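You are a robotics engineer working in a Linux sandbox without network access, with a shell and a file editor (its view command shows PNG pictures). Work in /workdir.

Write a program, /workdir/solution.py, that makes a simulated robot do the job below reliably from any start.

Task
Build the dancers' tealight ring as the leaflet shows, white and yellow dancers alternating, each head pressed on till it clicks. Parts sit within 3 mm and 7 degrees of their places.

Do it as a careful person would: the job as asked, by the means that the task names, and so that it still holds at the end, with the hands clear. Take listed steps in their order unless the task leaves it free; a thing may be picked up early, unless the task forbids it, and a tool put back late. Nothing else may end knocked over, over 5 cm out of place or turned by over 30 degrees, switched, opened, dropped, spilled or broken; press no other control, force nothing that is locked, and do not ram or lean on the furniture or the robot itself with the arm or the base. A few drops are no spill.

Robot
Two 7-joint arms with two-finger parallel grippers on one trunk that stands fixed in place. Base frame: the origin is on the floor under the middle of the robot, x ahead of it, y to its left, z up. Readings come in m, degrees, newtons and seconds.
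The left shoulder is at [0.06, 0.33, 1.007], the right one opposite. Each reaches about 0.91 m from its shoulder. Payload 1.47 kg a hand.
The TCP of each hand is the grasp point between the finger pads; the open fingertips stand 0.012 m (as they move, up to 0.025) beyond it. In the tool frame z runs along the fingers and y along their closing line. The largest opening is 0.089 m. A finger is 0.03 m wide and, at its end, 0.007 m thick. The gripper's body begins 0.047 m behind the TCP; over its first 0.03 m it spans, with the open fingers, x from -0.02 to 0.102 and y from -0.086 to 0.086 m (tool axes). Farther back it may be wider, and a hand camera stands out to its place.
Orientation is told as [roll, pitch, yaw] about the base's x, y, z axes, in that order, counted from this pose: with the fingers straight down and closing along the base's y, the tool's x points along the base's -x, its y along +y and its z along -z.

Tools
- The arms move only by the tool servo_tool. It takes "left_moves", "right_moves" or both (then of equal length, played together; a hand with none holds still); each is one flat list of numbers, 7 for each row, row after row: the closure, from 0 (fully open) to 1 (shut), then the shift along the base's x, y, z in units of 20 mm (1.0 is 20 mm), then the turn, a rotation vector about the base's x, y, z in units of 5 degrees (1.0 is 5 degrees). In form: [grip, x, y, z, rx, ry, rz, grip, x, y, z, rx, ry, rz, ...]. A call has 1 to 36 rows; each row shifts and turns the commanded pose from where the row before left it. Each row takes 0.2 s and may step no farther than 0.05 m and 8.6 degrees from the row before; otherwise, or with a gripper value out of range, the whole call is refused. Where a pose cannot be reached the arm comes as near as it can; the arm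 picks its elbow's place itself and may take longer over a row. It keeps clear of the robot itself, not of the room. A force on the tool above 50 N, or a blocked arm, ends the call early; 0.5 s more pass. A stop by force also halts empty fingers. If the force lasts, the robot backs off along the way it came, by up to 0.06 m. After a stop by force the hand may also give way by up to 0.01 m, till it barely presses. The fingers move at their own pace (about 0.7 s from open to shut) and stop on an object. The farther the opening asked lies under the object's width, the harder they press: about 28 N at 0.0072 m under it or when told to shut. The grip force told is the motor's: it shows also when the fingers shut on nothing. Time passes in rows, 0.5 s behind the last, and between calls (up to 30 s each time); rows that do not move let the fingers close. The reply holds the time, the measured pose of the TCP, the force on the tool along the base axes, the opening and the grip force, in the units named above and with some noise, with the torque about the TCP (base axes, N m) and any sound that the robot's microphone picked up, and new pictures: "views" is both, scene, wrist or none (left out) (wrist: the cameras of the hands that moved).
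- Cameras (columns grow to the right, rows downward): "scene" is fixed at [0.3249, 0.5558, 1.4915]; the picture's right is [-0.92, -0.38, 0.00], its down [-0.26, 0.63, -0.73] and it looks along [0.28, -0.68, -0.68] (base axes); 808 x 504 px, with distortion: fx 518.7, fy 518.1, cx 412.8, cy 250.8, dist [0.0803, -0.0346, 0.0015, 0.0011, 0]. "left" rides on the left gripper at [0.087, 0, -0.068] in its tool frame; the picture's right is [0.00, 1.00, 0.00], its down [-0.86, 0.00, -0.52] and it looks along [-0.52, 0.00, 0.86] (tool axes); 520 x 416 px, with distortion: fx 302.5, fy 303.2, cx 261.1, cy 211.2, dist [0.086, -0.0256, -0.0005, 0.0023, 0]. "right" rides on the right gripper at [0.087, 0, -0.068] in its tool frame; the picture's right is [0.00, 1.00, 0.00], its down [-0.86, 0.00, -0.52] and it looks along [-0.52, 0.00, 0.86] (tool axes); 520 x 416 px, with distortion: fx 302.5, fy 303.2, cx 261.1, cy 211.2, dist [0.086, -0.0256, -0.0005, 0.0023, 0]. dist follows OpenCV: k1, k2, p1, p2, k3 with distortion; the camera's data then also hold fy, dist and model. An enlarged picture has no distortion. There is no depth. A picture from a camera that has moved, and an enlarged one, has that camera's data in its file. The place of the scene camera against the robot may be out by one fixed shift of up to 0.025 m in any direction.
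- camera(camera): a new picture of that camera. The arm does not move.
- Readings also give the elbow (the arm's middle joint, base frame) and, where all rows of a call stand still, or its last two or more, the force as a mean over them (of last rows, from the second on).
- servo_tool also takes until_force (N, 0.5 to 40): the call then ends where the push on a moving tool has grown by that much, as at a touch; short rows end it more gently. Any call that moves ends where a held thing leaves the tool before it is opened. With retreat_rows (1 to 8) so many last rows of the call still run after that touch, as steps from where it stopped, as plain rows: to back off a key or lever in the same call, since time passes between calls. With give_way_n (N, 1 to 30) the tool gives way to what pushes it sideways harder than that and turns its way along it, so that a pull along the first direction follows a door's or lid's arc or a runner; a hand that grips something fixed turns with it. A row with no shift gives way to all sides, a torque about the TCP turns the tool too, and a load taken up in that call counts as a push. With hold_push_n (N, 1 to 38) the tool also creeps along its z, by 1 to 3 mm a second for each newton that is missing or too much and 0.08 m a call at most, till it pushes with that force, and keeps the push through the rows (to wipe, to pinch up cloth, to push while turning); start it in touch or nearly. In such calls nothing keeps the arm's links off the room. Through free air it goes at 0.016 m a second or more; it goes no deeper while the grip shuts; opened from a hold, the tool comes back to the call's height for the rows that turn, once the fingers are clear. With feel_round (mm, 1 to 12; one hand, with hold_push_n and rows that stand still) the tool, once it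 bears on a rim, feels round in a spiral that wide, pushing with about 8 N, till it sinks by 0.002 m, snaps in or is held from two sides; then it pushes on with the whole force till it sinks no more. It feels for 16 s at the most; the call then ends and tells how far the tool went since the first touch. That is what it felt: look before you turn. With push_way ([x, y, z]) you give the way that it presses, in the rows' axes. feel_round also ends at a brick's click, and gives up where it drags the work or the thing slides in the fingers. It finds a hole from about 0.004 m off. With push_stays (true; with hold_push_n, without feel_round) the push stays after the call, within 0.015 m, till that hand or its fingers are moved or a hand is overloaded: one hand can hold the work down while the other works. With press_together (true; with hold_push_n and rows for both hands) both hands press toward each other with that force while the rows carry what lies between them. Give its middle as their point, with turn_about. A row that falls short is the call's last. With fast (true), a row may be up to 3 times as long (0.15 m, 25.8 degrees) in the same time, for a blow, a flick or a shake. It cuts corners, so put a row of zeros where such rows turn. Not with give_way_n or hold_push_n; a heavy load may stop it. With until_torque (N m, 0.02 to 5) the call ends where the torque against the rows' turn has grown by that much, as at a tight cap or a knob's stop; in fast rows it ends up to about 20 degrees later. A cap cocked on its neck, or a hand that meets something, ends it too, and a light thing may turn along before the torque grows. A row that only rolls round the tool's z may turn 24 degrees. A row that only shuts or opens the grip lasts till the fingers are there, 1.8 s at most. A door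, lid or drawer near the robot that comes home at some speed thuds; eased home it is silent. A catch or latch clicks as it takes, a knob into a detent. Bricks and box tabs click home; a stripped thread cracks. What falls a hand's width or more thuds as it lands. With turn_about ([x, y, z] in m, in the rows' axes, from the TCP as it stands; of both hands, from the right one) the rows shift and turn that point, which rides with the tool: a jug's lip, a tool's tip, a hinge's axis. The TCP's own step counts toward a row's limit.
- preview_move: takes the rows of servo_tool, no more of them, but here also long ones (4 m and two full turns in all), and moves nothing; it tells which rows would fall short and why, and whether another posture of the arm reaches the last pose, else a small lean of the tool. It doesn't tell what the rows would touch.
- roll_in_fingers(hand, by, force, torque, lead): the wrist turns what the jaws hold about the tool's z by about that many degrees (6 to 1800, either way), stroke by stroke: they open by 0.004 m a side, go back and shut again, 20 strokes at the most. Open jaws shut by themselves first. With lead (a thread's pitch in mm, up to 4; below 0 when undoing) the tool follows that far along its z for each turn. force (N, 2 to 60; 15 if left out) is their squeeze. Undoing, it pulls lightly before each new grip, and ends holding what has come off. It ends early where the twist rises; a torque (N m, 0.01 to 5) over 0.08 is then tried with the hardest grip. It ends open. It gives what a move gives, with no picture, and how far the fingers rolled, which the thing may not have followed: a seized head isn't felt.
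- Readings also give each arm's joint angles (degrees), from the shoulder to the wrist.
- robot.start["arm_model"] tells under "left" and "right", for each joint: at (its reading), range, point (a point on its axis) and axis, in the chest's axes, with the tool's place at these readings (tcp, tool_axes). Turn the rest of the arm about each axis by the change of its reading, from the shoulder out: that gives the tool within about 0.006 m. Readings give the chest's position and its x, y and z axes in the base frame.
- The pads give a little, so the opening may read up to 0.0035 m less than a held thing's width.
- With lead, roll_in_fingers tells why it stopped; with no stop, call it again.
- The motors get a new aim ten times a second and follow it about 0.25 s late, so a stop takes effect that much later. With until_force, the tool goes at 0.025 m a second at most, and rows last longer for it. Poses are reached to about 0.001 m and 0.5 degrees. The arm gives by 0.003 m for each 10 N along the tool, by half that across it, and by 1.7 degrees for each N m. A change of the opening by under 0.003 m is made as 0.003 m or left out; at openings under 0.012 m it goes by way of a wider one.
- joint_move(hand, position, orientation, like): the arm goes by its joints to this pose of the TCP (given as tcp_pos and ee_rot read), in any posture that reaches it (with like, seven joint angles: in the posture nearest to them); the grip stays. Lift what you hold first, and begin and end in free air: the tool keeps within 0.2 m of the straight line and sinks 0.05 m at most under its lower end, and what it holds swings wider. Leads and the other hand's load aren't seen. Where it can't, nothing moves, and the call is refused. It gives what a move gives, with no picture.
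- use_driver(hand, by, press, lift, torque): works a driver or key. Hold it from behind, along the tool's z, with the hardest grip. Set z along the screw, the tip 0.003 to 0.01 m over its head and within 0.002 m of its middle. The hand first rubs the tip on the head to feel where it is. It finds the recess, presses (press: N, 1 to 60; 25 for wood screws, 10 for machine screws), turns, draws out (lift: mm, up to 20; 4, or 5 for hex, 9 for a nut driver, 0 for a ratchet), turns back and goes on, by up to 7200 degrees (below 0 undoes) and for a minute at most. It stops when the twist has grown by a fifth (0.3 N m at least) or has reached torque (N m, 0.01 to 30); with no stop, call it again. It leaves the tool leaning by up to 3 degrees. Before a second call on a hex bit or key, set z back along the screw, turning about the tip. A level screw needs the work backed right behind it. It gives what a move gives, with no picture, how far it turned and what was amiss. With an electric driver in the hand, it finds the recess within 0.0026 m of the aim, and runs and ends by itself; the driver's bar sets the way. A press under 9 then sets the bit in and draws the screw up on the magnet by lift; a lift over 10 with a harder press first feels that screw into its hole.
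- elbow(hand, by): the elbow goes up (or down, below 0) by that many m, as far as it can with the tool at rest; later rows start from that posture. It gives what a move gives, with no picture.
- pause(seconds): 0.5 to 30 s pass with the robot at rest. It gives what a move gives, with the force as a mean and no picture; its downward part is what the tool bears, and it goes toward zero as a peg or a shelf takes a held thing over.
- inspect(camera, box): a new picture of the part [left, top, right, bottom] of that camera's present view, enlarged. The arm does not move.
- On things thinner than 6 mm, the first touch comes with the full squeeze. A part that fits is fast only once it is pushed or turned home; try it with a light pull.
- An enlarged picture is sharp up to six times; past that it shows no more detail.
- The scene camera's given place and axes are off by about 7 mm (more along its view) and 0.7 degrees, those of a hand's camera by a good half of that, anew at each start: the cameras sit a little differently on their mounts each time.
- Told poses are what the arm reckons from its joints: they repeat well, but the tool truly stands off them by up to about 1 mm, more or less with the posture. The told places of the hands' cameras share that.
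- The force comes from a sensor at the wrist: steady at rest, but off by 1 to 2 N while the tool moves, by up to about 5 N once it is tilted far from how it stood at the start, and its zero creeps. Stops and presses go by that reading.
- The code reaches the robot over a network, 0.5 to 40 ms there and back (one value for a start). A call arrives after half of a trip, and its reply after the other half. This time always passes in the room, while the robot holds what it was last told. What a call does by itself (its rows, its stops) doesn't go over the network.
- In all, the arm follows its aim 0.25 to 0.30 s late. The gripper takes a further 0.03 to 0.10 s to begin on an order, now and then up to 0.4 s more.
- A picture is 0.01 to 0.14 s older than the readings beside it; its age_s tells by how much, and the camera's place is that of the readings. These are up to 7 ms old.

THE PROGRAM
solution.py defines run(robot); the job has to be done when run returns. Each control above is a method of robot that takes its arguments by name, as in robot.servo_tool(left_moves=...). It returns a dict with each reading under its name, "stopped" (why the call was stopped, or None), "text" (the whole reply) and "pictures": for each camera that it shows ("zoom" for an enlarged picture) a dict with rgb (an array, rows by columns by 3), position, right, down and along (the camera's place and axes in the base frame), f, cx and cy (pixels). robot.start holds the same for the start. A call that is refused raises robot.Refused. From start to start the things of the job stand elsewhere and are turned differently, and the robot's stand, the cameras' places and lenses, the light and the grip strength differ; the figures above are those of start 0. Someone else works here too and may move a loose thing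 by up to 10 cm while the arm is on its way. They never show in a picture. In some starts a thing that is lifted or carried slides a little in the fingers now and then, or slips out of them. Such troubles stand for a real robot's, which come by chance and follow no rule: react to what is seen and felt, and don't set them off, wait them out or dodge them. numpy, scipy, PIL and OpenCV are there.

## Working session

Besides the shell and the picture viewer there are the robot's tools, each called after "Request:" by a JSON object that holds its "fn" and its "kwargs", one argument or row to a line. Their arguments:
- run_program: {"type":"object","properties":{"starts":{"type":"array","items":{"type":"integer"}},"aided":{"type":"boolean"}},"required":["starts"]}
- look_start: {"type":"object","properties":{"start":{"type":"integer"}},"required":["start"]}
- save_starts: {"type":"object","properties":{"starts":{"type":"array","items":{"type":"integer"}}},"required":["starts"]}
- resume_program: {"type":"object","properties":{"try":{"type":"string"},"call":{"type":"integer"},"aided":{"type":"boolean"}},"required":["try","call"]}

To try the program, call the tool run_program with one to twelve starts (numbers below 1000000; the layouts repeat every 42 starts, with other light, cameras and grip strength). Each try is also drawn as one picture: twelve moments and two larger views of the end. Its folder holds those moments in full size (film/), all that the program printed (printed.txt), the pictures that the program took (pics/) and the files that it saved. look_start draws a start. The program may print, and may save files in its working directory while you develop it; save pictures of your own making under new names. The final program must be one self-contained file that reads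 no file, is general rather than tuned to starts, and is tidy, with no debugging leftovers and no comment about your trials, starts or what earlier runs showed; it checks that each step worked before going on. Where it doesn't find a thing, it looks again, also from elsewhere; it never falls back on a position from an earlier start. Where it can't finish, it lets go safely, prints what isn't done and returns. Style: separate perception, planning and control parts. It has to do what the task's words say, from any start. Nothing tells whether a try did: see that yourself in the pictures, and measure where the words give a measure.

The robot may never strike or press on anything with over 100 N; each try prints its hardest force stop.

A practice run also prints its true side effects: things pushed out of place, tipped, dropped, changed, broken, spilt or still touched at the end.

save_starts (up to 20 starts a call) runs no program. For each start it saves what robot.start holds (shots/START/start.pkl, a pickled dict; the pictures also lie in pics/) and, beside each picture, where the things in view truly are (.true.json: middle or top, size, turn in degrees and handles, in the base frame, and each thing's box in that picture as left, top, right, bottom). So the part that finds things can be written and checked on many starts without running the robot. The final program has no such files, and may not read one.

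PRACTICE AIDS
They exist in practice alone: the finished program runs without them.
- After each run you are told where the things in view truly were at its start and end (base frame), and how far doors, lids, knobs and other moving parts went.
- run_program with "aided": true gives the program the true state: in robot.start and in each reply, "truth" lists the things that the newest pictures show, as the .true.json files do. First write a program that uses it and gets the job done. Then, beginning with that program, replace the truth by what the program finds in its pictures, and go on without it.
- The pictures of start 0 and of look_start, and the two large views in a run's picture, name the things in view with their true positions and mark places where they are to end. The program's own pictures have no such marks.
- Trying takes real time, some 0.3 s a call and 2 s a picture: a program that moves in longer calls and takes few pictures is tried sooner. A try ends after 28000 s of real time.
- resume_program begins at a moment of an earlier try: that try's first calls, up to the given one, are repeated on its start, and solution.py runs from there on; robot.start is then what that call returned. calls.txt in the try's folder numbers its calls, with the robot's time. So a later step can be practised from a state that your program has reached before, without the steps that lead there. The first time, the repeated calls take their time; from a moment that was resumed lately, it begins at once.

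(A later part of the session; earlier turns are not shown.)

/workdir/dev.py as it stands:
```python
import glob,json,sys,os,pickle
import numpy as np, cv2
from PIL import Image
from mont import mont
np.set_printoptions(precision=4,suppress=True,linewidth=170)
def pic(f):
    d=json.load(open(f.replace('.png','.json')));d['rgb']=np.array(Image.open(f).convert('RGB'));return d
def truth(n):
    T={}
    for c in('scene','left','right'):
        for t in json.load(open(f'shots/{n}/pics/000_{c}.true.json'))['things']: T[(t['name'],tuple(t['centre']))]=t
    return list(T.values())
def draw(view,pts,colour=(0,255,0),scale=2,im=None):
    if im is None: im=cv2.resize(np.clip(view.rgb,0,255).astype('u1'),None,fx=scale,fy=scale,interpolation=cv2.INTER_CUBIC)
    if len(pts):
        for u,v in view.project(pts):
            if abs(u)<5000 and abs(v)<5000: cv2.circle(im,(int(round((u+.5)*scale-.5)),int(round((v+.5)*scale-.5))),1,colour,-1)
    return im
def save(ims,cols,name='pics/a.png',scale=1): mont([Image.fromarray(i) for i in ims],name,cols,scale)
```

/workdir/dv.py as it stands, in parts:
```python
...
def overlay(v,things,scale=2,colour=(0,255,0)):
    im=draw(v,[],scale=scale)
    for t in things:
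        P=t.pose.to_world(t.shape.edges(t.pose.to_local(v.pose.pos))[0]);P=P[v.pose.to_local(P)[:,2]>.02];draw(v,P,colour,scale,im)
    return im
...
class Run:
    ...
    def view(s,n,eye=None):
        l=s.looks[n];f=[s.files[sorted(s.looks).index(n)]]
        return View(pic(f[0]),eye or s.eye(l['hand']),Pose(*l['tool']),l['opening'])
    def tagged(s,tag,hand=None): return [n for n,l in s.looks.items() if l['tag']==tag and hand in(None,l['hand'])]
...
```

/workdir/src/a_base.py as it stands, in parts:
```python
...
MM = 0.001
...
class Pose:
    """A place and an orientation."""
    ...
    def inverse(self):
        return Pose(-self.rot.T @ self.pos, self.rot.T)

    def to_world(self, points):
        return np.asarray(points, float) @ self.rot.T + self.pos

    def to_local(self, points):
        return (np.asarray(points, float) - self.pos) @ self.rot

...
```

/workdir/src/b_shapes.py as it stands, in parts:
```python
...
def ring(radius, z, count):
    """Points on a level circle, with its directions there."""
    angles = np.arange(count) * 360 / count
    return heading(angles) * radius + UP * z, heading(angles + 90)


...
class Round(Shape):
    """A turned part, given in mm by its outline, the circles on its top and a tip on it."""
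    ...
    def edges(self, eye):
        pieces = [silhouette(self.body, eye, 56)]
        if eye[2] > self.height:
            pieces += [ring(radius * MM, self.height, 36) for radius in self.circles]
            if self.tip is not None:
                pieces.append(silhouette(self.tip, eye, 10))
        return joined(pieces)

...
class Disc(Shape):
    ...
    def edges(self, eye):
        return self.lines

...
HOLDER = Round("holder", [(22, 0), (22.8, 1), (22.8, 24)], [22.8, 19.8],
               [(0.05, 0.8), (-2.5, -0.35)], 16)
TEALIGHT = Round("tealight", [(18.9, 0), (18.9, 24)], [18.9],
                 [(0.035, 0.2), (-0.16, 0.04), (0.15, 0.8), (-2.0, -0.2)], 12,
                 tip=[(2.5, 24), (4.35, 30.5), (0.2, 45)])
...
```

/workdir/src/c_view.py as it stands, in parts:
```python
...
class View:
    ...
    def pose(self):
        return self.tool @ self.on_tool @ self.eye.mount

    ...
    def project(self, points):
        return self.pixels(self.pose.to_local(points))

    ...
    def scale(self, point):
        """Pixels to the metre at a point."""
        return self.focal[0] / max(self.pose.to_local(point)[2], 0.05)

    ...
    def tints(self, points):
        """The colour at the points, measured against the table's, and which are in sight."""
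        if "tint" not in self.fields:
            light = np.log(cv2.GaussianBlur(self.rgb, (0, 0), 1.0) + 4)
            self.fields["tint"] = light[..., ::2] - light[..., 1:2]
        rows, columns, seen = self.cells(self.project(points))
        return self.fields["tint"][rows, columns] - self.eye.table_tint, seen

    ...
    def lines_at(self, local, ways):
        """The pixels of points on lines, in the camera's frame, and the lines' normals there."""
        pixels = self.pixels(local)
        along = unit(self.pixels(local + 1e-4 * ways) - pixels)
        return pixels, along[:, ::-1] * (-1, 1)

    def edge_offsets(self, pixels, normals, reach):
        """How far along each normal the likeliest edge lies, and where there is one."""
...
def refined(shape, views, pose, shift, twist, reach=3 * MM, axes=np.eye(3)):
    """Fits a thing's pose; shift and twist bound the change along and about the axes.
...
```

```bash
cd /workdir; sed -n '/list_loose/,$p' runs/013_start3/log.txt | grep -v "^        \|look \|\. joint" | cut -c1-190 | head -120
```

```text
[ 46   81.6] list_loose 
[ 46   81.6] disc_place [0.6186 0.0089 0.74  ] (0.0s)
[ 46   81.6] ==== STEP filled 0 real 61
[ 46   81.6] two_lookouts right (0.0s)
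[ 52   91.2] studied holder [ 0.4523 -0.2309  0.7512] lean 1.5 yaw -2.0 sc 0.92 | err [ 0.3  0.1 -0.8] tilt 0 yaw -137.0 (0.1s)
[ 52   91.2] transfer right grip [ 0.  0. 35.] pitch 0 open 0.066 [[ 0.453 -0.231  0.774] tilt 2 cam 13 c1] [[0.619 0.009 0.783] tilt 0 cam 37 c0] (0.0s)
[ 53   92.5]     . servo r 2r g0.26 d[0. 0. 0.]  -> [ 0.4919 -0.2282  0.8902] F [ 0.   0.3 -0.3] w 0.066  
[ 56   94.7] confirmed holder [ 0.4526 -0.2311  0.7512] lean 1.5 yaw -2.0 sc 0.00 | err [ 0.6 -0.1 -0.8] tilt 0 yaw -137.0 (0.0s)
[ 57   96.0]     . servo r 4r g0.26 d[  0.7   0.1 -98.3]  -> [ 0.4533 -0.2307  0.7942] F [ 0.1  0.1 -0.2] w 0.066  
[ 58   96.0] confirmed holder [ 0.4522 -0.231   0.7512] lean 1.5 yaw -2.0 sc 0.00 | err [ 0.2  0.  -0.8] tilt 0 yaw -137.0 (0.0s)
[ 59   96.8]     . servo r 1r g0.26 d[-0.1  0.  -7.8]  -> [ 0.4536 -0.2307  0.7865] F [ 0.1  0.2 -0.1] w 0.066  
[ 60   97.9]     . servo r 1r g0.26 d[ -0.8  -0.1 -14.1] {'until_force': 8} -> [ 0.4528 -0.2309  0.7722] F [ 0.2  0.  -0.1] w 0.066  
[ 61   99.3]     . servo r 2r g1.00 d[0. 0. 0.]  -> [ 0.4528 -0.231   0.7723] F [ 0.2 -0.1  0.1] w 0.0459  
[ 62  100.6]     . servo r 4r g1.00 d[ 0.  0. 15.]  -> [ 0.453  -0.2309  0.7876] F [ 0.   0.1 -1.4] w 0.0459  
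[ 63  102.2]     . servo r 5r g1.00 d[  0.    0.  105.1]  -> [ 0.4527 -0.2304  0.8928] F [ 0.2  0.1 -1.3] w 0.0459  
[ 64  102.2] in_hand holder [ 0.452  -0.2308  0.8717] lean 1.8 yaw -167.0 sc 0.84 | err [-0.   0.2 -1.3] tilt 0 yaw -137.0 change [-0.2  0.1 -0. ] (0.0s)
[ 67  105.8] in_hand holder [0.6194 0.0079 0.8714] lean 0.4 yaw -143.7 sc 0.77 | err [ 0.4 -0.1 -0.6] tilt 1 yaw -113.0 change [ 0.2 -0.   0.1] (0.0s)
[ 67  105.8] follow_disc disc [0.6186 0.009  0.749 ] lean 0.0 yaw 7.0 sc 0.90 | err [ 0.6 -0.   0. ] tilt 0 yaw -83.0 (0.0s)
[ 68  107.4]     . servo r 4r g1.00 d[ -0.9   0.9 -85.4]  -> [0.6175 0.0093 0.8076] F [ 0.1  0.1 -1.3] w 0.0459  
[ 69  107.4] in_hand holder [0.618  0.0092 0.7861] lean 0.1 yaw -142.6 sc 0.85 | err [-0.   0.2 -0.9] tilt 2 yaw -112.0 change [0.2 0.2 0.2] (0.0s)
[ 69  107.4] follow_disc disc [0.6189 0.0088 0.749 ] lean 0.0 yaw 7.0 sc 0.89 | err [ 0.9 -0.2  0. ] tilt 0 yaw -83.0 (0.0s)
[ 70  108.2]     . servo r 1r g1.00 d[  0.9  -0.4 -13.6]  -> [0.6189 0.0088 0.7954] F [ 0.2  0.4 -0.5] w 0.0459  
[ 71  109.0]     . servo r 1r g1.00 d[-0.5  0.1 -1.4]  -> [0.6178 0.0089 0.7924] F [ 0.1  0.1 -1. ] w 0.0459  
[ 72  110.5]     . servo r 1r g1.00 d[0.6 0.  1.6]  -> [0.6188 0.0093 0.794 ] F [ 0.1 -0.1 -1.3] w 0.0459  
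[ 73  112.7]     . servo r 8r g1.00 d[0. 0. 0.] {'hold_push_n': 5} -> [0.6186 0.0092 0.7881] F [-1.8 -1.2  2.6] w 0.0459  
[ 74  114.2]     . servo r 5r g1.00 d[0. 0. 0.] {'hold_push_n': 10} -> [0.619  0.0093 0.7849] F [-3.5 -1.9  8.1] w 0.0459  
[ 75  115.8]     . servo r 2r g0.36 d[0. 0. 0.]  -> [0.6189 0.0091 0.7849] F [ 0.2  0.3 -0.1] w 0.0573  
[ 76  116.5]     . servo r 1r g0.36 d[ 0.  0. 20.]  -> [0.6184 0.009  0.7982] F [-0.1  0.  -0.6] w 0.0573  
[ 77  117.3]     . servo r 1r g0.36 d[0.5 0.1 6.7]  -> [0.6193 0.0095 0.8055] F [-0.1 -0.1 -0.3] w 0.0573  
[ 78  118.6]     . servo r 3r g0.36 d[ 0.   0.  73.1]  -> [0.6195 0.0094 0.8791] F [ 0.1  0.2 -0.2] w 0.0573  
[ 79  118.6] seen_at_seat holder [0.6191 0.0091 0.7575] lean 3.2 yaw 7.2 sc 0.90 | err [-0.9  0.1 -2.5] tilt 0 yaw -112.0 (0.0s)
[ 79  118.6] holds True (0.0s)
[ 79  118.6] ==== STEP filled 1 real 87
[ 79  118.6] two_lookouts right (0.1s)
[ 85  124.8] studied tealight [ 0.6666 -0.3832  0.766 ] lean 0.3 yaw -5.3 sc 0.88 | err [0.6 0.8 3. ] tilt 0 yaw 118.0 (0.1s)
[ 85  124.8] transfer right grip [ 0.  0. 39.] pitch 0 open 0.058 [[ 0.667 -0.383  0.783] tilt 0 cam -5 c0] [[0.619 0.009 0.798] tilt 0 cam 37 c24] (0.4s)
[ 86  127.1]     . servo r 2r g0.35 d[0. 0. 0.]  -> [ 0.6798 -0.4201  0.8924] F [ 0.1  0.6 -0.3] w 0.0573  
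[ 89  129.3] confirmed tealight [ 0.6671 -0.3835  0.766 ] lean 0.3 yaw -5.3 sc 0.00 | err [1.1 0.5 3. ] tilt 0 yaw 118.0 (0.0s)
[ 90  130.7]     . servo r 4r g0.35 d[  0.4  -0.4 -76. ]  -> [ 0.667  -0.3836  0.8197] F [-0.1  0.3 -0.3] w 0.0573  
[ 91  130.7] confirmed tealight [ 0.667  -0.3833  0.7661] lean 0.3 yaw -5.3 sc 0.00 | err [1.  0.7 3.1] tilt 0 yaw 118.0 (0.0s)
[ 92  131.5]     . servo r 1r g0.35 d[-0.   0.5 -7.1]  -> [ 0.667  -0.3831  0.813 ] F [ 0.   0.2 -0.1] w 0.0573  
[ 93  133.4]     . servo r 2r g0.35 d[ -0.   -0.2 -32.3] {'until_force': 8} -> [ 0.6668 -0.3836  0.7809] F [0.  0.1 0. ] w 0.0573  
[ 94  134.5]     . servo r 2r g1.00 d[0. 0. 0.]  -> [ 0.6666 -0.3836  0.7809] F [ 0.1 -0.1  0.4] w 0.0375  
[ 95  135.9]     . servo r 4r g1.00 d[ 0.  0. 15.]  -> [ 0.6668 -0.3834  0.7958] F [-0.1  0.2 -0.3] w 0.0375  
[ 96  137.4]     . servo r 5r g1.00 d[  0.    0.  100.7]  -> [ 0.6667 -0.3832  0.8962] F [-0.1  0.2 -0.7] w 0.0375  
[ 97  137.4] in_hand tealight [ 0.6669 -0.3834  0.8815] lean 0.4 yaw 174.7 sc 0.61 | err [0.9 0.6 3.5] tilt 0 yaw 115.0 change [-0.1  0.1 -0.1] (0.0s)
[100  140.5] in_hand tealight [0.6195 0.0073 0.8813] lean 0.3 yaw -142.9 sc 0.64 | err [0.5 0.3 3.3] tilt 0 yaw 157.0 change [ 0.1  0.3 -0.1] (0.0s)
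[100  140.5] follow_disc disc [0.6202 0.0098 0.749 ] lean 0.0 yaw 7.1 sc 0.87 | err [ 0.2 -0.2  0. ] tilt 0 yaw -83.0 (0.0s)
[100  140.5] seen_at_seat holder [0.6204 0.0099 0.76  ] lean 0.1 yaw 7.0 sc 0.89 | err [ 0.4  0.9 -0. ] tilt 0 yaw -112.0 (0.0s)
[101  142.5]     . servo r 3r g1.00 d[  0.8   2.6 -70.8]  -> [0.6206 0.0113 0.8249] F [ 0.   0.2 -0.5] w 0.0375  
[102  142.5] in_hand tealight [0.6214 0.0111 0.8103] lean 0.3 yaw -142.9 sc 0.63 | err [0.4 0.1 3.3] tilt 0 yaw 157.0 change [ 0.3  0.3 -0. ] (0.0s)
[102  142.5] follow_disc disc [0.6202 0.0099 0.749 ] lean 0.0 yaw 7.1 sc 0.88 | err [ 0.2 -0.1  0. ] tilt 0 yaw -83.0 (0.0s)
[102  142.5] seen_at_seat holder [0.6208 0.0105 0.76  ] lean 0.0 yaw 7.1 sc 0.74 | err [ 0.8  1.5 -0. ] tilt 0 yaw -112.0 (0.0s)
[103  144.1]     . servo r 1r g1.00 d[ -0.6  -0.6 -13.3]  -> [0.6189 0.0112 0.8121] F [ 0.4  0.3 -0.2] w 0.0375  
[104  145.0]     . servo r 1r g1.00 d[ 1.1 -0.5 -0.5]  -> [0.6204 0.0101 0.8115] F [ 0.   0.1 -0.3] w 0.0375  
[105  145.8]     . servo r 1r g1.00 d[-0.4  0.6  0.1]  -> [0.6201 0.0113 0.8116] F [ 0.  -0.1 -0.4] w 0.0375  
[106  148.5]     . servo r 11r g1.00 d[0. 0. 0.] {'hold_push_n': 5} -> [0.6205 0.0115 0.7959] F [-0.3 -0.5  4. ] w 0.0375  
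[107  150.1]     . servo r 2r g0.45 d[0. 0. 0.]  -> [0.6205 0.0115 0.7959] F [0.1 0.1 0.1] w 0.0484  
[108  151.0]     . servo r 1r g0.45 d[ 0.  0. 20.]  -> [0.6199 0.0109 0.8121] F [ 0.   0.2 -0.2] w 0.0484  
[109  152.3]     . servo r 3r g0.45 d[ 0.   0.  67.8]  -> [0.6198 0.0108 0.8807] F [ 0.   0.1 -0.3] w 0.0484  
[110  152.3] seen_at_seat tealight [0.6203 0.0103 0.7778] lean 0.7 yaw 6.9 sc 0.89 | err [ 0.3 -0.7  2.8] tilt 0 yaw 156.0 (0.0s)
[110  152.3] holds True (0.0s)
[110  152.3] ==== STEP filled 2 real 114
[110  152.3] two_lookouts right (0.0s)
[116  156.6] studied tube [ 0.6829 -0.2239  0.7857] lean 0.1 yaw 1.8 sc 0.78 | err [0.9 0.1 0.7] tilt 0 yaw -94.0 (0.1s)
[116  156.6] transfer right grip [ 0.  0. 68.] pitch 0 open 0.073 [[ 0.683 -0.224  0.816] tilt 0 cam 17 c0] [[0.62  0.01  0.826] tilt 0 cam 37 c0] (0.0s)
[117  157.9]     . servo r 2r g0.18 d[0. 0. 0.]  -> [ 0.7067 -0.273   0.9175] F [-0.1  0.4 -0.3] w 0.0732  
[120  160.8] confirmed tube [ 0.6826 -0.2237  0.7857] lean 0.1 yaw 1.8 sc 0.00 | err [0.6 0.3 0.7] tilt 0 yaw -94.0 (0.0s)
[121  162.0]     . servo r 3r g0.18 d[ -1.2   0.9 -72.8]  -> [ 0.6823 -0.2235  0.8532] F [-0.1  0.3  0.2] w 0.0732  
[122  162.0] confirmed tube [ 0.6828 -0.2235  0.7856] lean 0.1 yaw 1.8 sc 0.00 | err [0.8 0.5 0.6] tilt 0 yaw -94.0 (0.0s)
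[123  163.1]     . servo r 1r g0.18 d[ 0.6 -0.  -7.9]  -> [ 0.6822 -0.2236  0.8447] F [-0.1  0.2  0.2] w 0.0732  
[124  164.9]     . servo r 2r g0.18 d[  0.7   0.1 -30.4] {'until_force': 8} -> [ 0.6832 -0.2238  0.8139] F [-0.1  0.3  0. ] w 0.0732  
[125  166.3]     . servo r 2r g1.00 d[0. 0. 0.]  -> [ 0.6831 -0.2238  0.8139] F [-0.1  0.2  0. ] w 0.0524  
[126  167.6]     . servo r 4r g1.00 d[ 0.  0. 15.]  -> [ 0.6836 -0.2236  0.8295] F [ 0.   0.  -0.5] w 0.0524  
[127  169.0]     . servo r 4r g1.00 d[ 0.   0.  95.3]  -> [ 0.6828 -0.2238  0.9245] F [ 0.2  0.3 -0.7] w 0.0524  
[128  169.0] in_hand tube [ 0.6829 -0.2241  0.8962] lean 0.2 yaw -163.2 sc 0.79 | err [ 0.9 -0.1  0.2] tilt 0 yaw -94.0 change [0.1 0.4 0.1] (0.0s)
[131  171.7] in_hand tube [0.6208 0.008  0.8965] lean 0.2 yaw -143.0 sc 0.80 | err [-0.2  0.   0.5] tilt 0 yaw -73.0 change [-0.4  0.  -0.1] (0.0s)
[131  171.7] follow_disc disc [0.6201 0.01   0.749 ] lean 0.0 yaw 7.1 sc 0.87 | err [ 0.1 -0.   0. ] tilt 0 yaw -83.0 (0.0s)
[131  171.7] seen_at_seat holder [0.6199 0.0101 0.76  ] lean 0.1 yaw 7.0 sc 0.25 | err [-0.1  0.1 -0. ] tilt 0 yaw -112.0 (0.0s)
[132  173.8]     . servo r 3r g1.00 d[ -0.6   1.9 -71. ]  -> [0.6196 0.0113 0.8545] F [-0.2  0.2 -0.5] w 0.0524  
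[133  173.8] in_hand tube [0.6198 0.0108 0.8262] lean 0.2 yaw -142.4 sc 0.81 | err [-0.2 -0.2  0.2] tilt 0 yaw -73.0 change [0.3 0.1 0. ] (0.0s)
[133  173.8] follow_disc disc [0.6202 0.0098 0.749 ] lean 0.0 yaw 7.1 sc 0.87 | err [ 0.2 -0.2  0. ] tilt 0 yaw -83.0 (0.0s)
[133  173.8] seen_at_seat holder [0.6181 0.0083 0.76  ] lean 0.0 yaw 7.1 sc 0.00 | err [-1.9 -1.7  0. ] tilt 0 yaw -112.0 (0.0s)
[134  175.4]     . servo r 1r g1.00 d[  0.4  -1.2 -14.2]  -> [0.6203 0.0107 0.8394] F [-0.1  0.1 -0.6] w 0.0524  
[135  176.1]     . servo r 1r g1.00 d[-0.3 -0.6  0.9]  -> [0.6201 0.0092 0.8405] F [ 0.3  0.1 -1.1] w 0.0524  
[136  176.9]     . servo r 1r g1.00 d[-0.1  0.9 -0.2]  -> [0.6199 0.0105 0.8404] F [-0.1  0.  -0.6] w 0.0524  
[137  179.2]     . servo r 9r g1.00 d[0. 0. 0.] {'hold_push_n': 5} -> [0.6201 0.0106 0.824 ] F [-1.7 -1.   5.6] w 0.0524  
[138  180.8]     . servo r 2r g0.29 d[0. 0. 0.]  -> [0.6201 0.0106 0.824 ] F [-0.1  0.2 -0.1] w 0.0635  
[139  181.7]     . servo r 1r g0.29 d[ 0.  0. 20.]  -> [0.6196 0.0104 0.8397] F [-0.1  0.2 -0.3] w 0.0635  
[140  182.7]     . servo r 2r g0.29 d[ 0.   0.  37.4]  -> [0.6199 0.0106 0.877 ] F [-0.2  0.1 -0.6] w 0.0635  
[141  182.7] seen_at_seat tube [0.62   0.0101 0.7953] lean 0.1 yaw 6.8 sc 0.89 | err [-0.   0.1  0.3] tilt 0 yaw -74.0 (0.0s)
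[141  182.7] holds True (0.0s)
[141  182.7] ==== STEP filled 3 real 142
[141  182.7] two_lookouts left (0.0s)
[146  189.9] studied white dancer [0.5095 0.3305 0.7919] lean 0.0 yaw 87.3 sc 0.67 | err [0.5 0.5 0.9] tilt 0 yaw -93.0 (0.3s)
[146  189.9] transfer left grip [ 0.  0. 82.] pitch 0 open 0.028 [[0.509 0.331 0.83 ] tilt 0 cam 87 c3] [[0.681 0.017 0.83 ] tilt 0 cam -83 c6] (0.0s)
[147  191.5]     . servo l 2r g0.68 d[0. 0. 0.]  -> [0.541  0.3073 0.9309] F [ 0.3 -0.3  0.4] w 0.0276  
[149  195.0] confirmed white dancer [0.5093 0.3305 0.7919] lean 0.1 yaw 87.4 sc 0.00 | err [0.3 0.5 0.9] tilt 0 yaw -93.0 (0.0s)
[150  197.0]     . servo l 3r g0.68 d[  0.8  -0.5 -70.5]  -> [0.51   0.3296 0.8699] F [0.  0.2 0.3] w 0.0276  
[151  197.0] confirmed white dancer [0.509  0.3304 0.7919] lean 0.1 yaw 87.4 sc 0.00 | err [0.  0.4 0.9] tilt 0 yaw -93.0 (0.0s)
[152  197.8]     . servo l 1r g0.68 d[-1.   0.7 -8.2]  -> [0.5092 0.331  0.8619] F [ 0.2 -0.3  0.1] w 0.0276  
[153  199.6]     . servo l 2r g0.68 d[ -0.2  -0.7 -32.2] {'until_force': 8} -> [0.509  0.3298 0.8295] F [ 0.2 -0.2  0.2] w 0.0276  
[154  200.9]     . servo l 2r g1.00 d[0. 0. 0.]  -> [0.5089 0.3302 0.8294] F [0.  0.  0.3] w 0.0081  
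[155  202.3]     . servo l 4r g1.00 d[ 0.  0. 15.]  -> [0.509  0.33   0.8443] F [ 0.3 -0.1  0. ] w 0.0081  
[156  203.6]     . servo l 4r g1.00 d[ 0.   0.  95.7]  -> [0.5082 0.3302 0.9399] F [ 0.4 -0.2  0. ] w 0.0081  
[157  203.6] in_hand white dancer [0.5084 0.3308 0.9024] lean 0.1 yaw -92.8 sc 0.67 | err [ 0.4 -0.2  0.4] tilt 0 yaw -93.0 change [0.4 0.2 0.1] (0.0s)
[159  207.2] in_hand white dancer [0.6725 0.0208 0.903 ] lean 0.1 yaw 97.1 sc 0.63 | err [ 0.5 -0.2 -0. ] tilt 0 yaw 97.0 change [-0.2 -0.7 -0.1] (0.0s)
[159  207.2] follow_disc disc [0.6209 0.0097 0.749 ] lean 0.0 yaw 7.2 sc 0.87 | err [ 0.9 -0.3  0. ] tilt 0 yaw -83.0 (0.0s)
[160  208.8]     . servo l 4r g1.00 d[  9.   -3.4 -85.5]  -> [0.6813 0.0187 0.8544] F [ 0.2 -0.2 -0.2] w 0.0081  
[161  208.8] in_hand white dancer [0.6817 0.0182 0.8171] lean 0.2 yaw 97.2 sc 0.70 | err [0.7 0.2 1.1] tilt 0 yaw 97.0 change [ 0.   0.1 -0.1] (0.0s)
[161  208.8] follow_disc disc [0.6205 0.0097 0.749 ] lean 0.0 yaw 7.2 sc 0.85 | err [ 0.5 -0.3  0. ] tilt 0 yaw -83.0 (0.0s)
[162  209.7]     . servo l 1r g1.00 d[ -0.6  -0.8 -13.1]  -> [0.6803 0.0175 0.842 ] F [-0.2  0.1 -0.2] w 0.0081  
[163  210.5]     . servo l 1r g1.00 d[ 0.4  0.4 -0.7]  -> [0.6808 0.0184 0.8411] F [ 0.3 -0.4 -0.1] w 0.0081  
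[164  212.6]     . servo l 8r g1.00 d[0. 0. 0.] {'hold_push_n': 5} -> [0.6812 0.0177 0.8294] F [-1.2  0.7  5.4] w 0.0081  
[165  214.2]     . servo l 2r g0.78 d[0. 0. 0.]  -> [0.6811 0.0178 0.8295] F [ 0.4  0.  -0.2] w 0.0192  
[166  215.0]     . servo l 1r g0.78 d[ 0.  0. 20.]  -> [0.6806 0.0182 0.8449] F [ 0.  -0.3  0. ] w 0.0192  
[167  215.9]     . servo l 2r g0.78 d[ 0.   0.  38.6]  -> [0.6806 0.0183 0.8831] F [ 0.1 -0.2 -0.1] w 0.0192  
[168  215.9] seen_at_seat white dancer [0.6816 0.0165 0.7926] lean 0.3 yaw 97.1 sc 0.61 | err [ 0.6 -0.5  1.6] tilt 0 yaw 97.0 (0.0s)
[168  215.9] holds True (0.0s)
[168  215.9] ==== STEP filled 4 real 170
```

```bash
cd /workdir; sed -n '/STEP filled 4/,/Traceback/p' runs/013_start3/log.txt | grep -v "look " | cut -c1-230; tail -3 runs/013_start3/calls.txt; cat > t7.py <<'E'
from dv import *
R=Run('013_start3');ims=[]
for ns,sh,c in ((R.tagged('examine')[0:2],HOLDER,(.4523,-.2309,.74)),(R.tagged('examine')[2:4],TEALIGHT,(.6666,-.3832,.74))):
    V=[R.view(n) for n in ns];t=refined(sh,V,Pose(c),(.002,.002,1e-5),.01);print(t.pose.pos,t.score)
    ims+=[overlay(v,[t],1) for v in V]
print(ims[0].shape);save(ims,2)
E
python t7.py
```

```text
[168  215.9] ==== STEP filled 4 real 170
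[168  215.9] two_lookouts left (0.0s)
[169  217.2]     . joint l   -> [0.6077 0.2145 0.9313] F [0.1 0.  0.6] w 0.0192  
[171  219.3]     . joint l   -> [0.5984 0.2714 0.9307] F [0.2 0.  0.2] w 0.0192  
[172  219.3] studied white dancer [0.5755 0.2376 0.7925] lean 0.0 yaw 87.2 sc 0.68 | err [1.5 0.6 1.5] tilt 0 yaw -93.0 (0.3s)
[172  219.3] transfer left grip [ 0.  0. 82.] pitch 0 open 0.028 [[0.576 0.238 0.831] tilt 0 cam -93 c2] [[0.584 0.058 0.83 ] tilt 0 cam 37 c17] (0.0s)
[173  221.2]     . servo l 2r g0.68 d[0. 0. 0.]  -> [0.5984 0.2712 0.9308] F [0.3 0.  0.4] w 0.0279  
[174  224.2]     . joint l   -> [0.5754 0.2374 0.9403] F [ 0.1 -0.3  0.1] w 0.0279  
[175  224.2] confirmed white dancer [0.5753 0.2375 0.7925] lean 0.0 yaw 87.4 sc 0.00 | err [1.3 0.5 1.5] tilt 0 yaw -93.0 (0.0s)
[176  225.4]     . servo l 3r g0.68 d[ -0.1   0.1 -70.1]  -> [0.5754 0.2377 0.8691] F [ 0.5 -0.5 -0.1] w 0.0279  
[177  225.4] confirmed white dancer [0.5751 0.2367 0.7925] lean 0.0 yaw 87.4 sc 0.00 | err [ 1.1 -0.3  1.5] tilt 0 yaw -93.0 (0.0s)
[178  226.2]     . servo l 1r g0.68 d[-0.3 -1.  -6.9]  -> [0.5755 0.2365 0.8633] F [ 0.3 -0.2  0.5] w 0.0279  
[179  226.9]     . servo l 1r g0.68 d[-0.4  0.2 -1.1]  -> [0.5746 0.2363 0.8623] F [ 0.4 -0.1  0.5] w 0.0279  
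[180  228.7]     . servo l 2r g0.68 d[  0.5   0.4 -32.1] {'until_force': 8} -> [0.5755 0.2377 0.8299] F [0.  0.2 0.1] w 0.0279  
[181  230.1]     . servo l 2r g1.00 d[0. 0. 0.]  -> [0.5757 0.2378 0.8298] F [-0.1 -0.1  0.1] w 0.0081  
[182  231.4]     . servo l 4r g1.00 d[ 0.  0. 15.]  -> [0.5756 0.2368 0.8453] F [ 0.  -0.2 -0.2] w 0.0081  
[183  232.8]     . servo l 4r g1.00 d[ 0.   0.  94.5]  -> [0.5752 0.2376 0.9395] F [ 0.  -0.3 -0.3] w 0.0077  
[184  232.8] in_hand white dancer [0.5754 0.2364 0.9022] lean 0.5 yaw 87.3 sc 0.52 | err [ 0.4  4.4 35.2] tilt 7 yaw -93.0 change [ 0.5 -0.3  0.1] (0.0s)
[185  233.5]     . joint l   -> [0.5755 0.2375 0.9398] F [ 0.1 -0.3  0.1] w 0.0 stopped (left hand): the held thing left the tool; the commanded pose  thud
[185  233.5] Traceback (most recent call last):
183 232.8 s servo_tool
184 232.8 s inspect
185 233.5 s joint_move
[ 0.4527 -0.2308  0.74  ] 0.9120148161370975
[ 0.6661 -0.3835  0.74  ] 0.5914532941836582
(417, 520, 3)
```

View /workdir/pics/a.png

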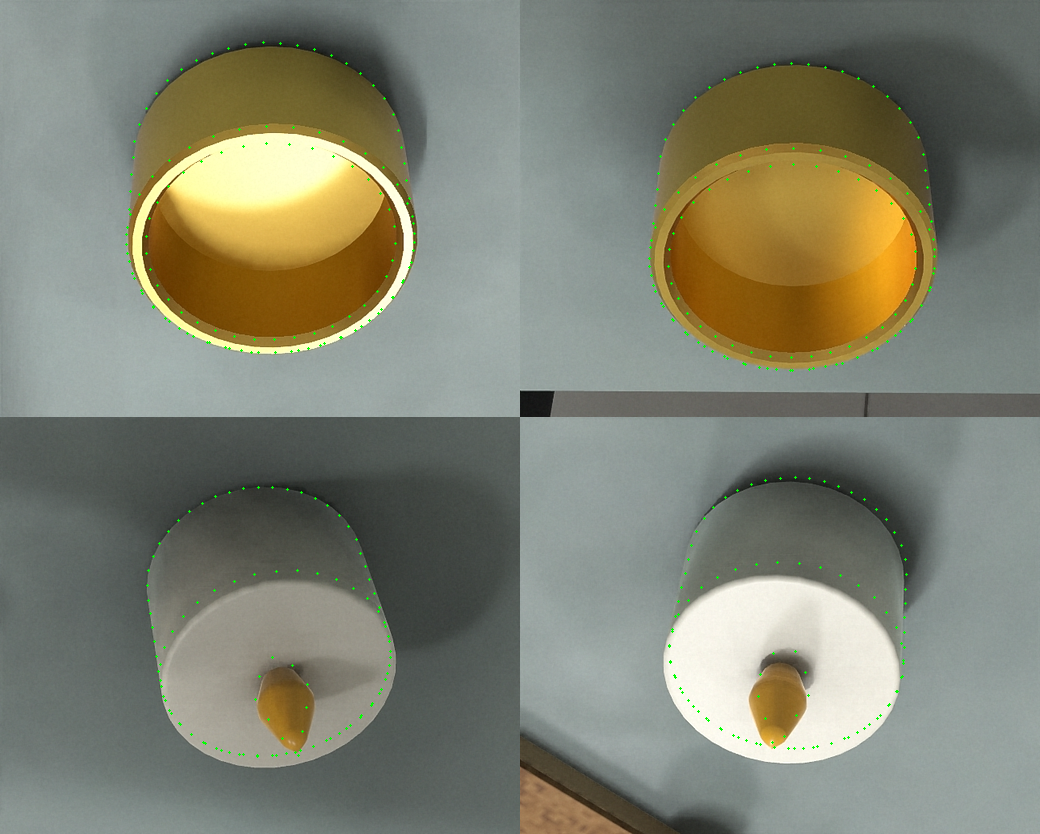

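```bash
cd /workdir; cat > t7.py <<'E'
from dv import *
R=Run('013_start3');ims=[]
ex=R.tagged('examine');pk=R.tagged('pick')
def resid(sh,V,pose):
    out=[]
    for v in V:
        P,W=sh.edges(pose.to_local(v.pose.pos));c=v.pose.inverse()@pose;px,nm=v.lines_at(c.to_world(P),W@c.rot.T);s=v.scale(pose.pos);o,f=v.edge_offsets(px,nm,s*.0007);out+=list(np.where(f,np.minimum(np.abs(o)/s*1e3,.6),.6))
    return np.mean(out)
V=[R.view(n) for n in ex[2:4]+pk[2:4]]
for h in(26,27,28):
  for r in(18.7,19):
    sh=Round("t",[(r-.8,0),(r,.8),(r,h-.8),(r-.8,h)],[r-.4],TEALIGHT.tints.reshape(-1,2),12,tip=[(2.5,h),(4.35,h+6.5),(.4,45)])
    t=refined(sh,V,Pose((.6666,-.3832,.74)),.002,.01);print(h,r,t.pose.pos,round(t.score,2),round(resid(sh,V,t.pose),3))
sh=Round("t",[(18.2,0),(19,.8),(19,26.2),(18.2,27)],[18.6],TEALIGHT.tints.reshape(-1,2),12,tip=[(2.5,27),(4.35,33.5),(.4,45)])
t=refined(sh,V,Pose((.6666,-.3832,.74)),.002,.01);ims+=[overlay(v,[t],1) for v in V[:3]]
V=[R.view(n) for n in ex[0:2]+pk[0:2]]
for ro in(22.8,23):
  for c in([21.8,19.8],[22,20],[22,19.5],[22,20.4],[22]):
    sh=Round("h",[(ro-1,0),(ro,1),(ro,23),(ro-1,24)],c,HOLDER.tints.reshape(-1,2),16)
    t=refined(sh,V,Pose((.4523,-.2309,.74)),.002,.01);print(ro,c,t.pose.pos,round(t.score,2),round(resid(sh,V,t.pose),3))
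sh=Round("h",[(22,0),(23,1),(23,23),(22,24)],[22,20],HOLDER.tints.reshape(-1,2),16)
t=refined(sh,V,Pose((.4523,-.2309,.74)),.002,.01);ims+=[overlay(v,[t],1) for v in (V[0],V[1],V[3])]
save(ims,3,scale=.9)
E
python t7.py
```

```text
26 18.7 [ 0.6668 -0.3834  0.7415] 0.91 0.48
26 19 [ 0.6668 -0.3834  0.7417] 0.92 0.37
27 18.7 [ 0.6667 -0.3834  0.7408] 0.92 0.438
27 19 [ 0.6667 -0.3834  0.7408] 0.93 0.332
28 18.7 [ 0.6667 -0.3834  0.7403] 0.92 0.385
28 19 [ 0.6667 -0.3834  0.7403] 0.92 0.307
22.8 [21.8, 19.8] [ 0.4528 -0.2308  0.7394] 0.93 0.299
22.8 [22, 20] [ 0.4527 -0.2307  0.7393] 0.94 0.322
22.8 [22, 19.5] [ 0.4524 -0.2311  0.7397] 0.93 0.299
22.8 [22, 20.4] [ 0.4527 -0.2309  0.7405] 0.94 0.248
22.8 [22] [ 0.4527 -0.231   0.7405] 0.95 0.223
23 [21.8, 19.8] [ 0.4527 -0.2309  0.7394] 0.93 0.296
23 [22, 20] [ 0.4526 -0.2308  0.7393] 0.94 0.323
23 [22, 19.5] [ 0.4525 -0.231   0.7397] 0.93 0.293
23 [22, 20.4] [ 0.4526 -0.2309  0.7406] 0.94 0.233
23 [22] [ 0.4526 -0.231   0.7405] 0.95 0.213
```

View /workdir/pics/a.png

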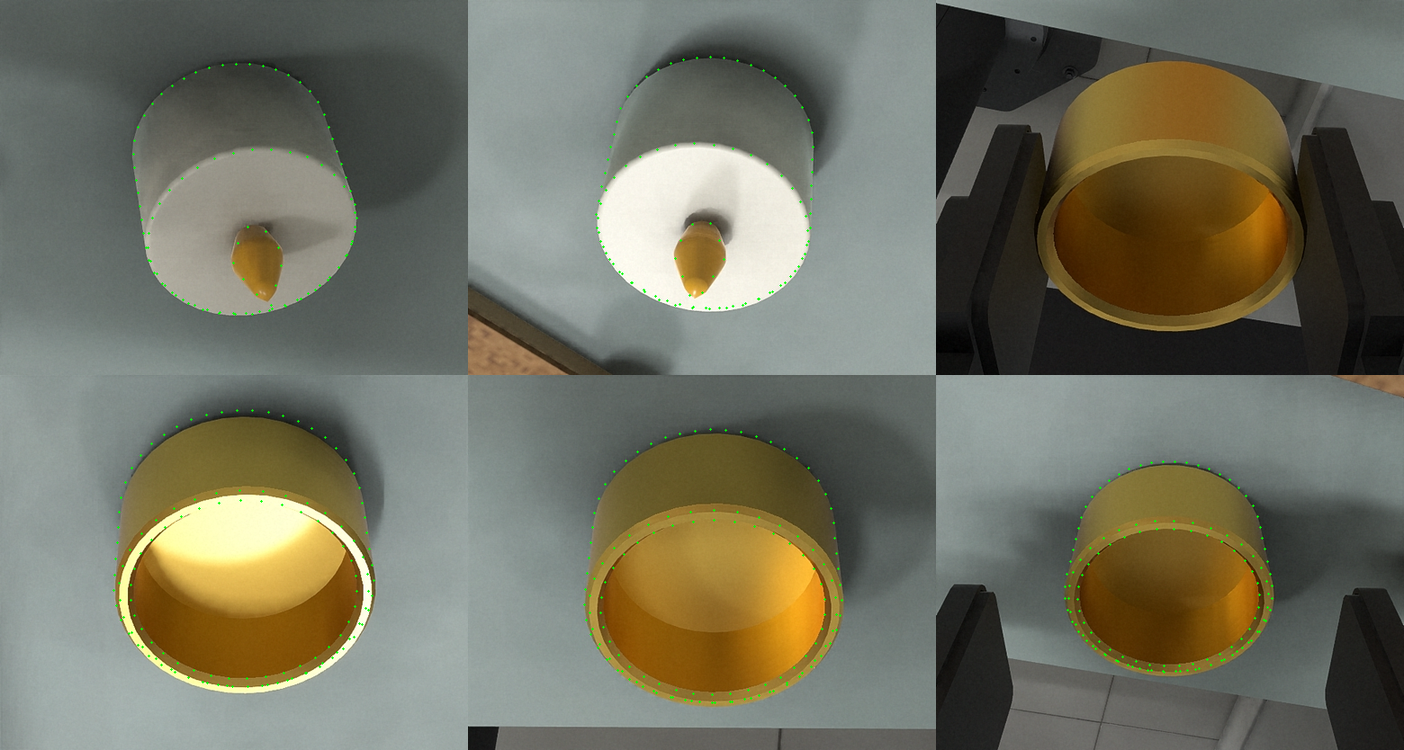

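```bash
cd /workdir; cat > t7.py <<'E'
from dv import *
R=Run('013_start3');ims=[]
ex=R.tagged('examine');pk=R.tagged('pick')
def rz(V,c,rs,zs):
    M=np.zeros((len(zs),len(rs)))
    for v in V:
        g=cv2.GaussianBlur(np.log(v.rgb+20),(0,0),.8);G=np.sqrt((cv2.Scharr(g,-1,1,0)**2+cv2.Scharr(g,-1,0,1)**2).sum(2));G=np.minimum(G,1.0)
        for i,z in enumerate(zs):
            P=np.array([ring(r*MM,z*MM,120)[0] for r in rs])+c;px=v.project(P).astype('f4');M[i]+=cv2.remap(G,px[...,0],px[...,1],1).mean(1)
    from scipy.ndimage import maximum_filter
    pk=np.argwhere((M==maximum_filter(M,5))&(M>.3*M.max()));pk=sorted(pk,key=lambda p:-M[tuple(p)])[:9]
    print([(round(float(rs[j]),1),round(float(zs[i]),1),round(float(M[i,j]/len(V)),2)) for i,j in pk])
rz([R.view(n) for n in ex[0:2]+pk[0:2]],np.array([.4526,-.231,.74]),np.arange(17,25,.1),np.arange(-2,28,.2))
rz([R.view(n) for n in ex[2:4]+pk[3:5]],np.array([.6667,-.3834,.74]),np.arange(15,21,.1),np.arange(-2,32,.2))
rz([R.view(n) for n in ex[4:6]+pk[6:8]],np.array([.6828,-.2237,.748]),np.arange(22,29,.1),np.arange(-2,79,.2))
E
python t7.py
```

```text
[(19.8, 23.0, 0.95), (23.1, 23.6, 0.95), (22.4, 24.6, 0.95), (22.8, 23.0, 0.95), (22.8, 1.6, 0.93), (20.7, 24.6, 0.92), (21.4, 20.4, 0.84), (20.9, 26.2, 0.82), (24.6, 5.0, 0.8)]
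[(19.0, 27.6, 0.98), (19.0, 1.2, 0.76), (19.2, 2.0, 0.76), (20.8, 1.0, 0.61), (20.4, -0.2, 0.61), (20.3, -1.0, 0.61), (19.2, 9.0, 0.56), (18.1, 2.0, 0.56), (18.1, 7.0, 0.54)]
[(26.5, 75.0, 0.99), (23.7, 74.0, 0.99), (24.3, 75.0, 0.96), (23.6, 1.2, 0.86), (24.2, -0.2, 0.84), (28.6, 78.0, 0.83), (25.0, 72.4, 0.83), (27.0, 78.4, 0.83), (26.5, 0.4, 0.82)]
```

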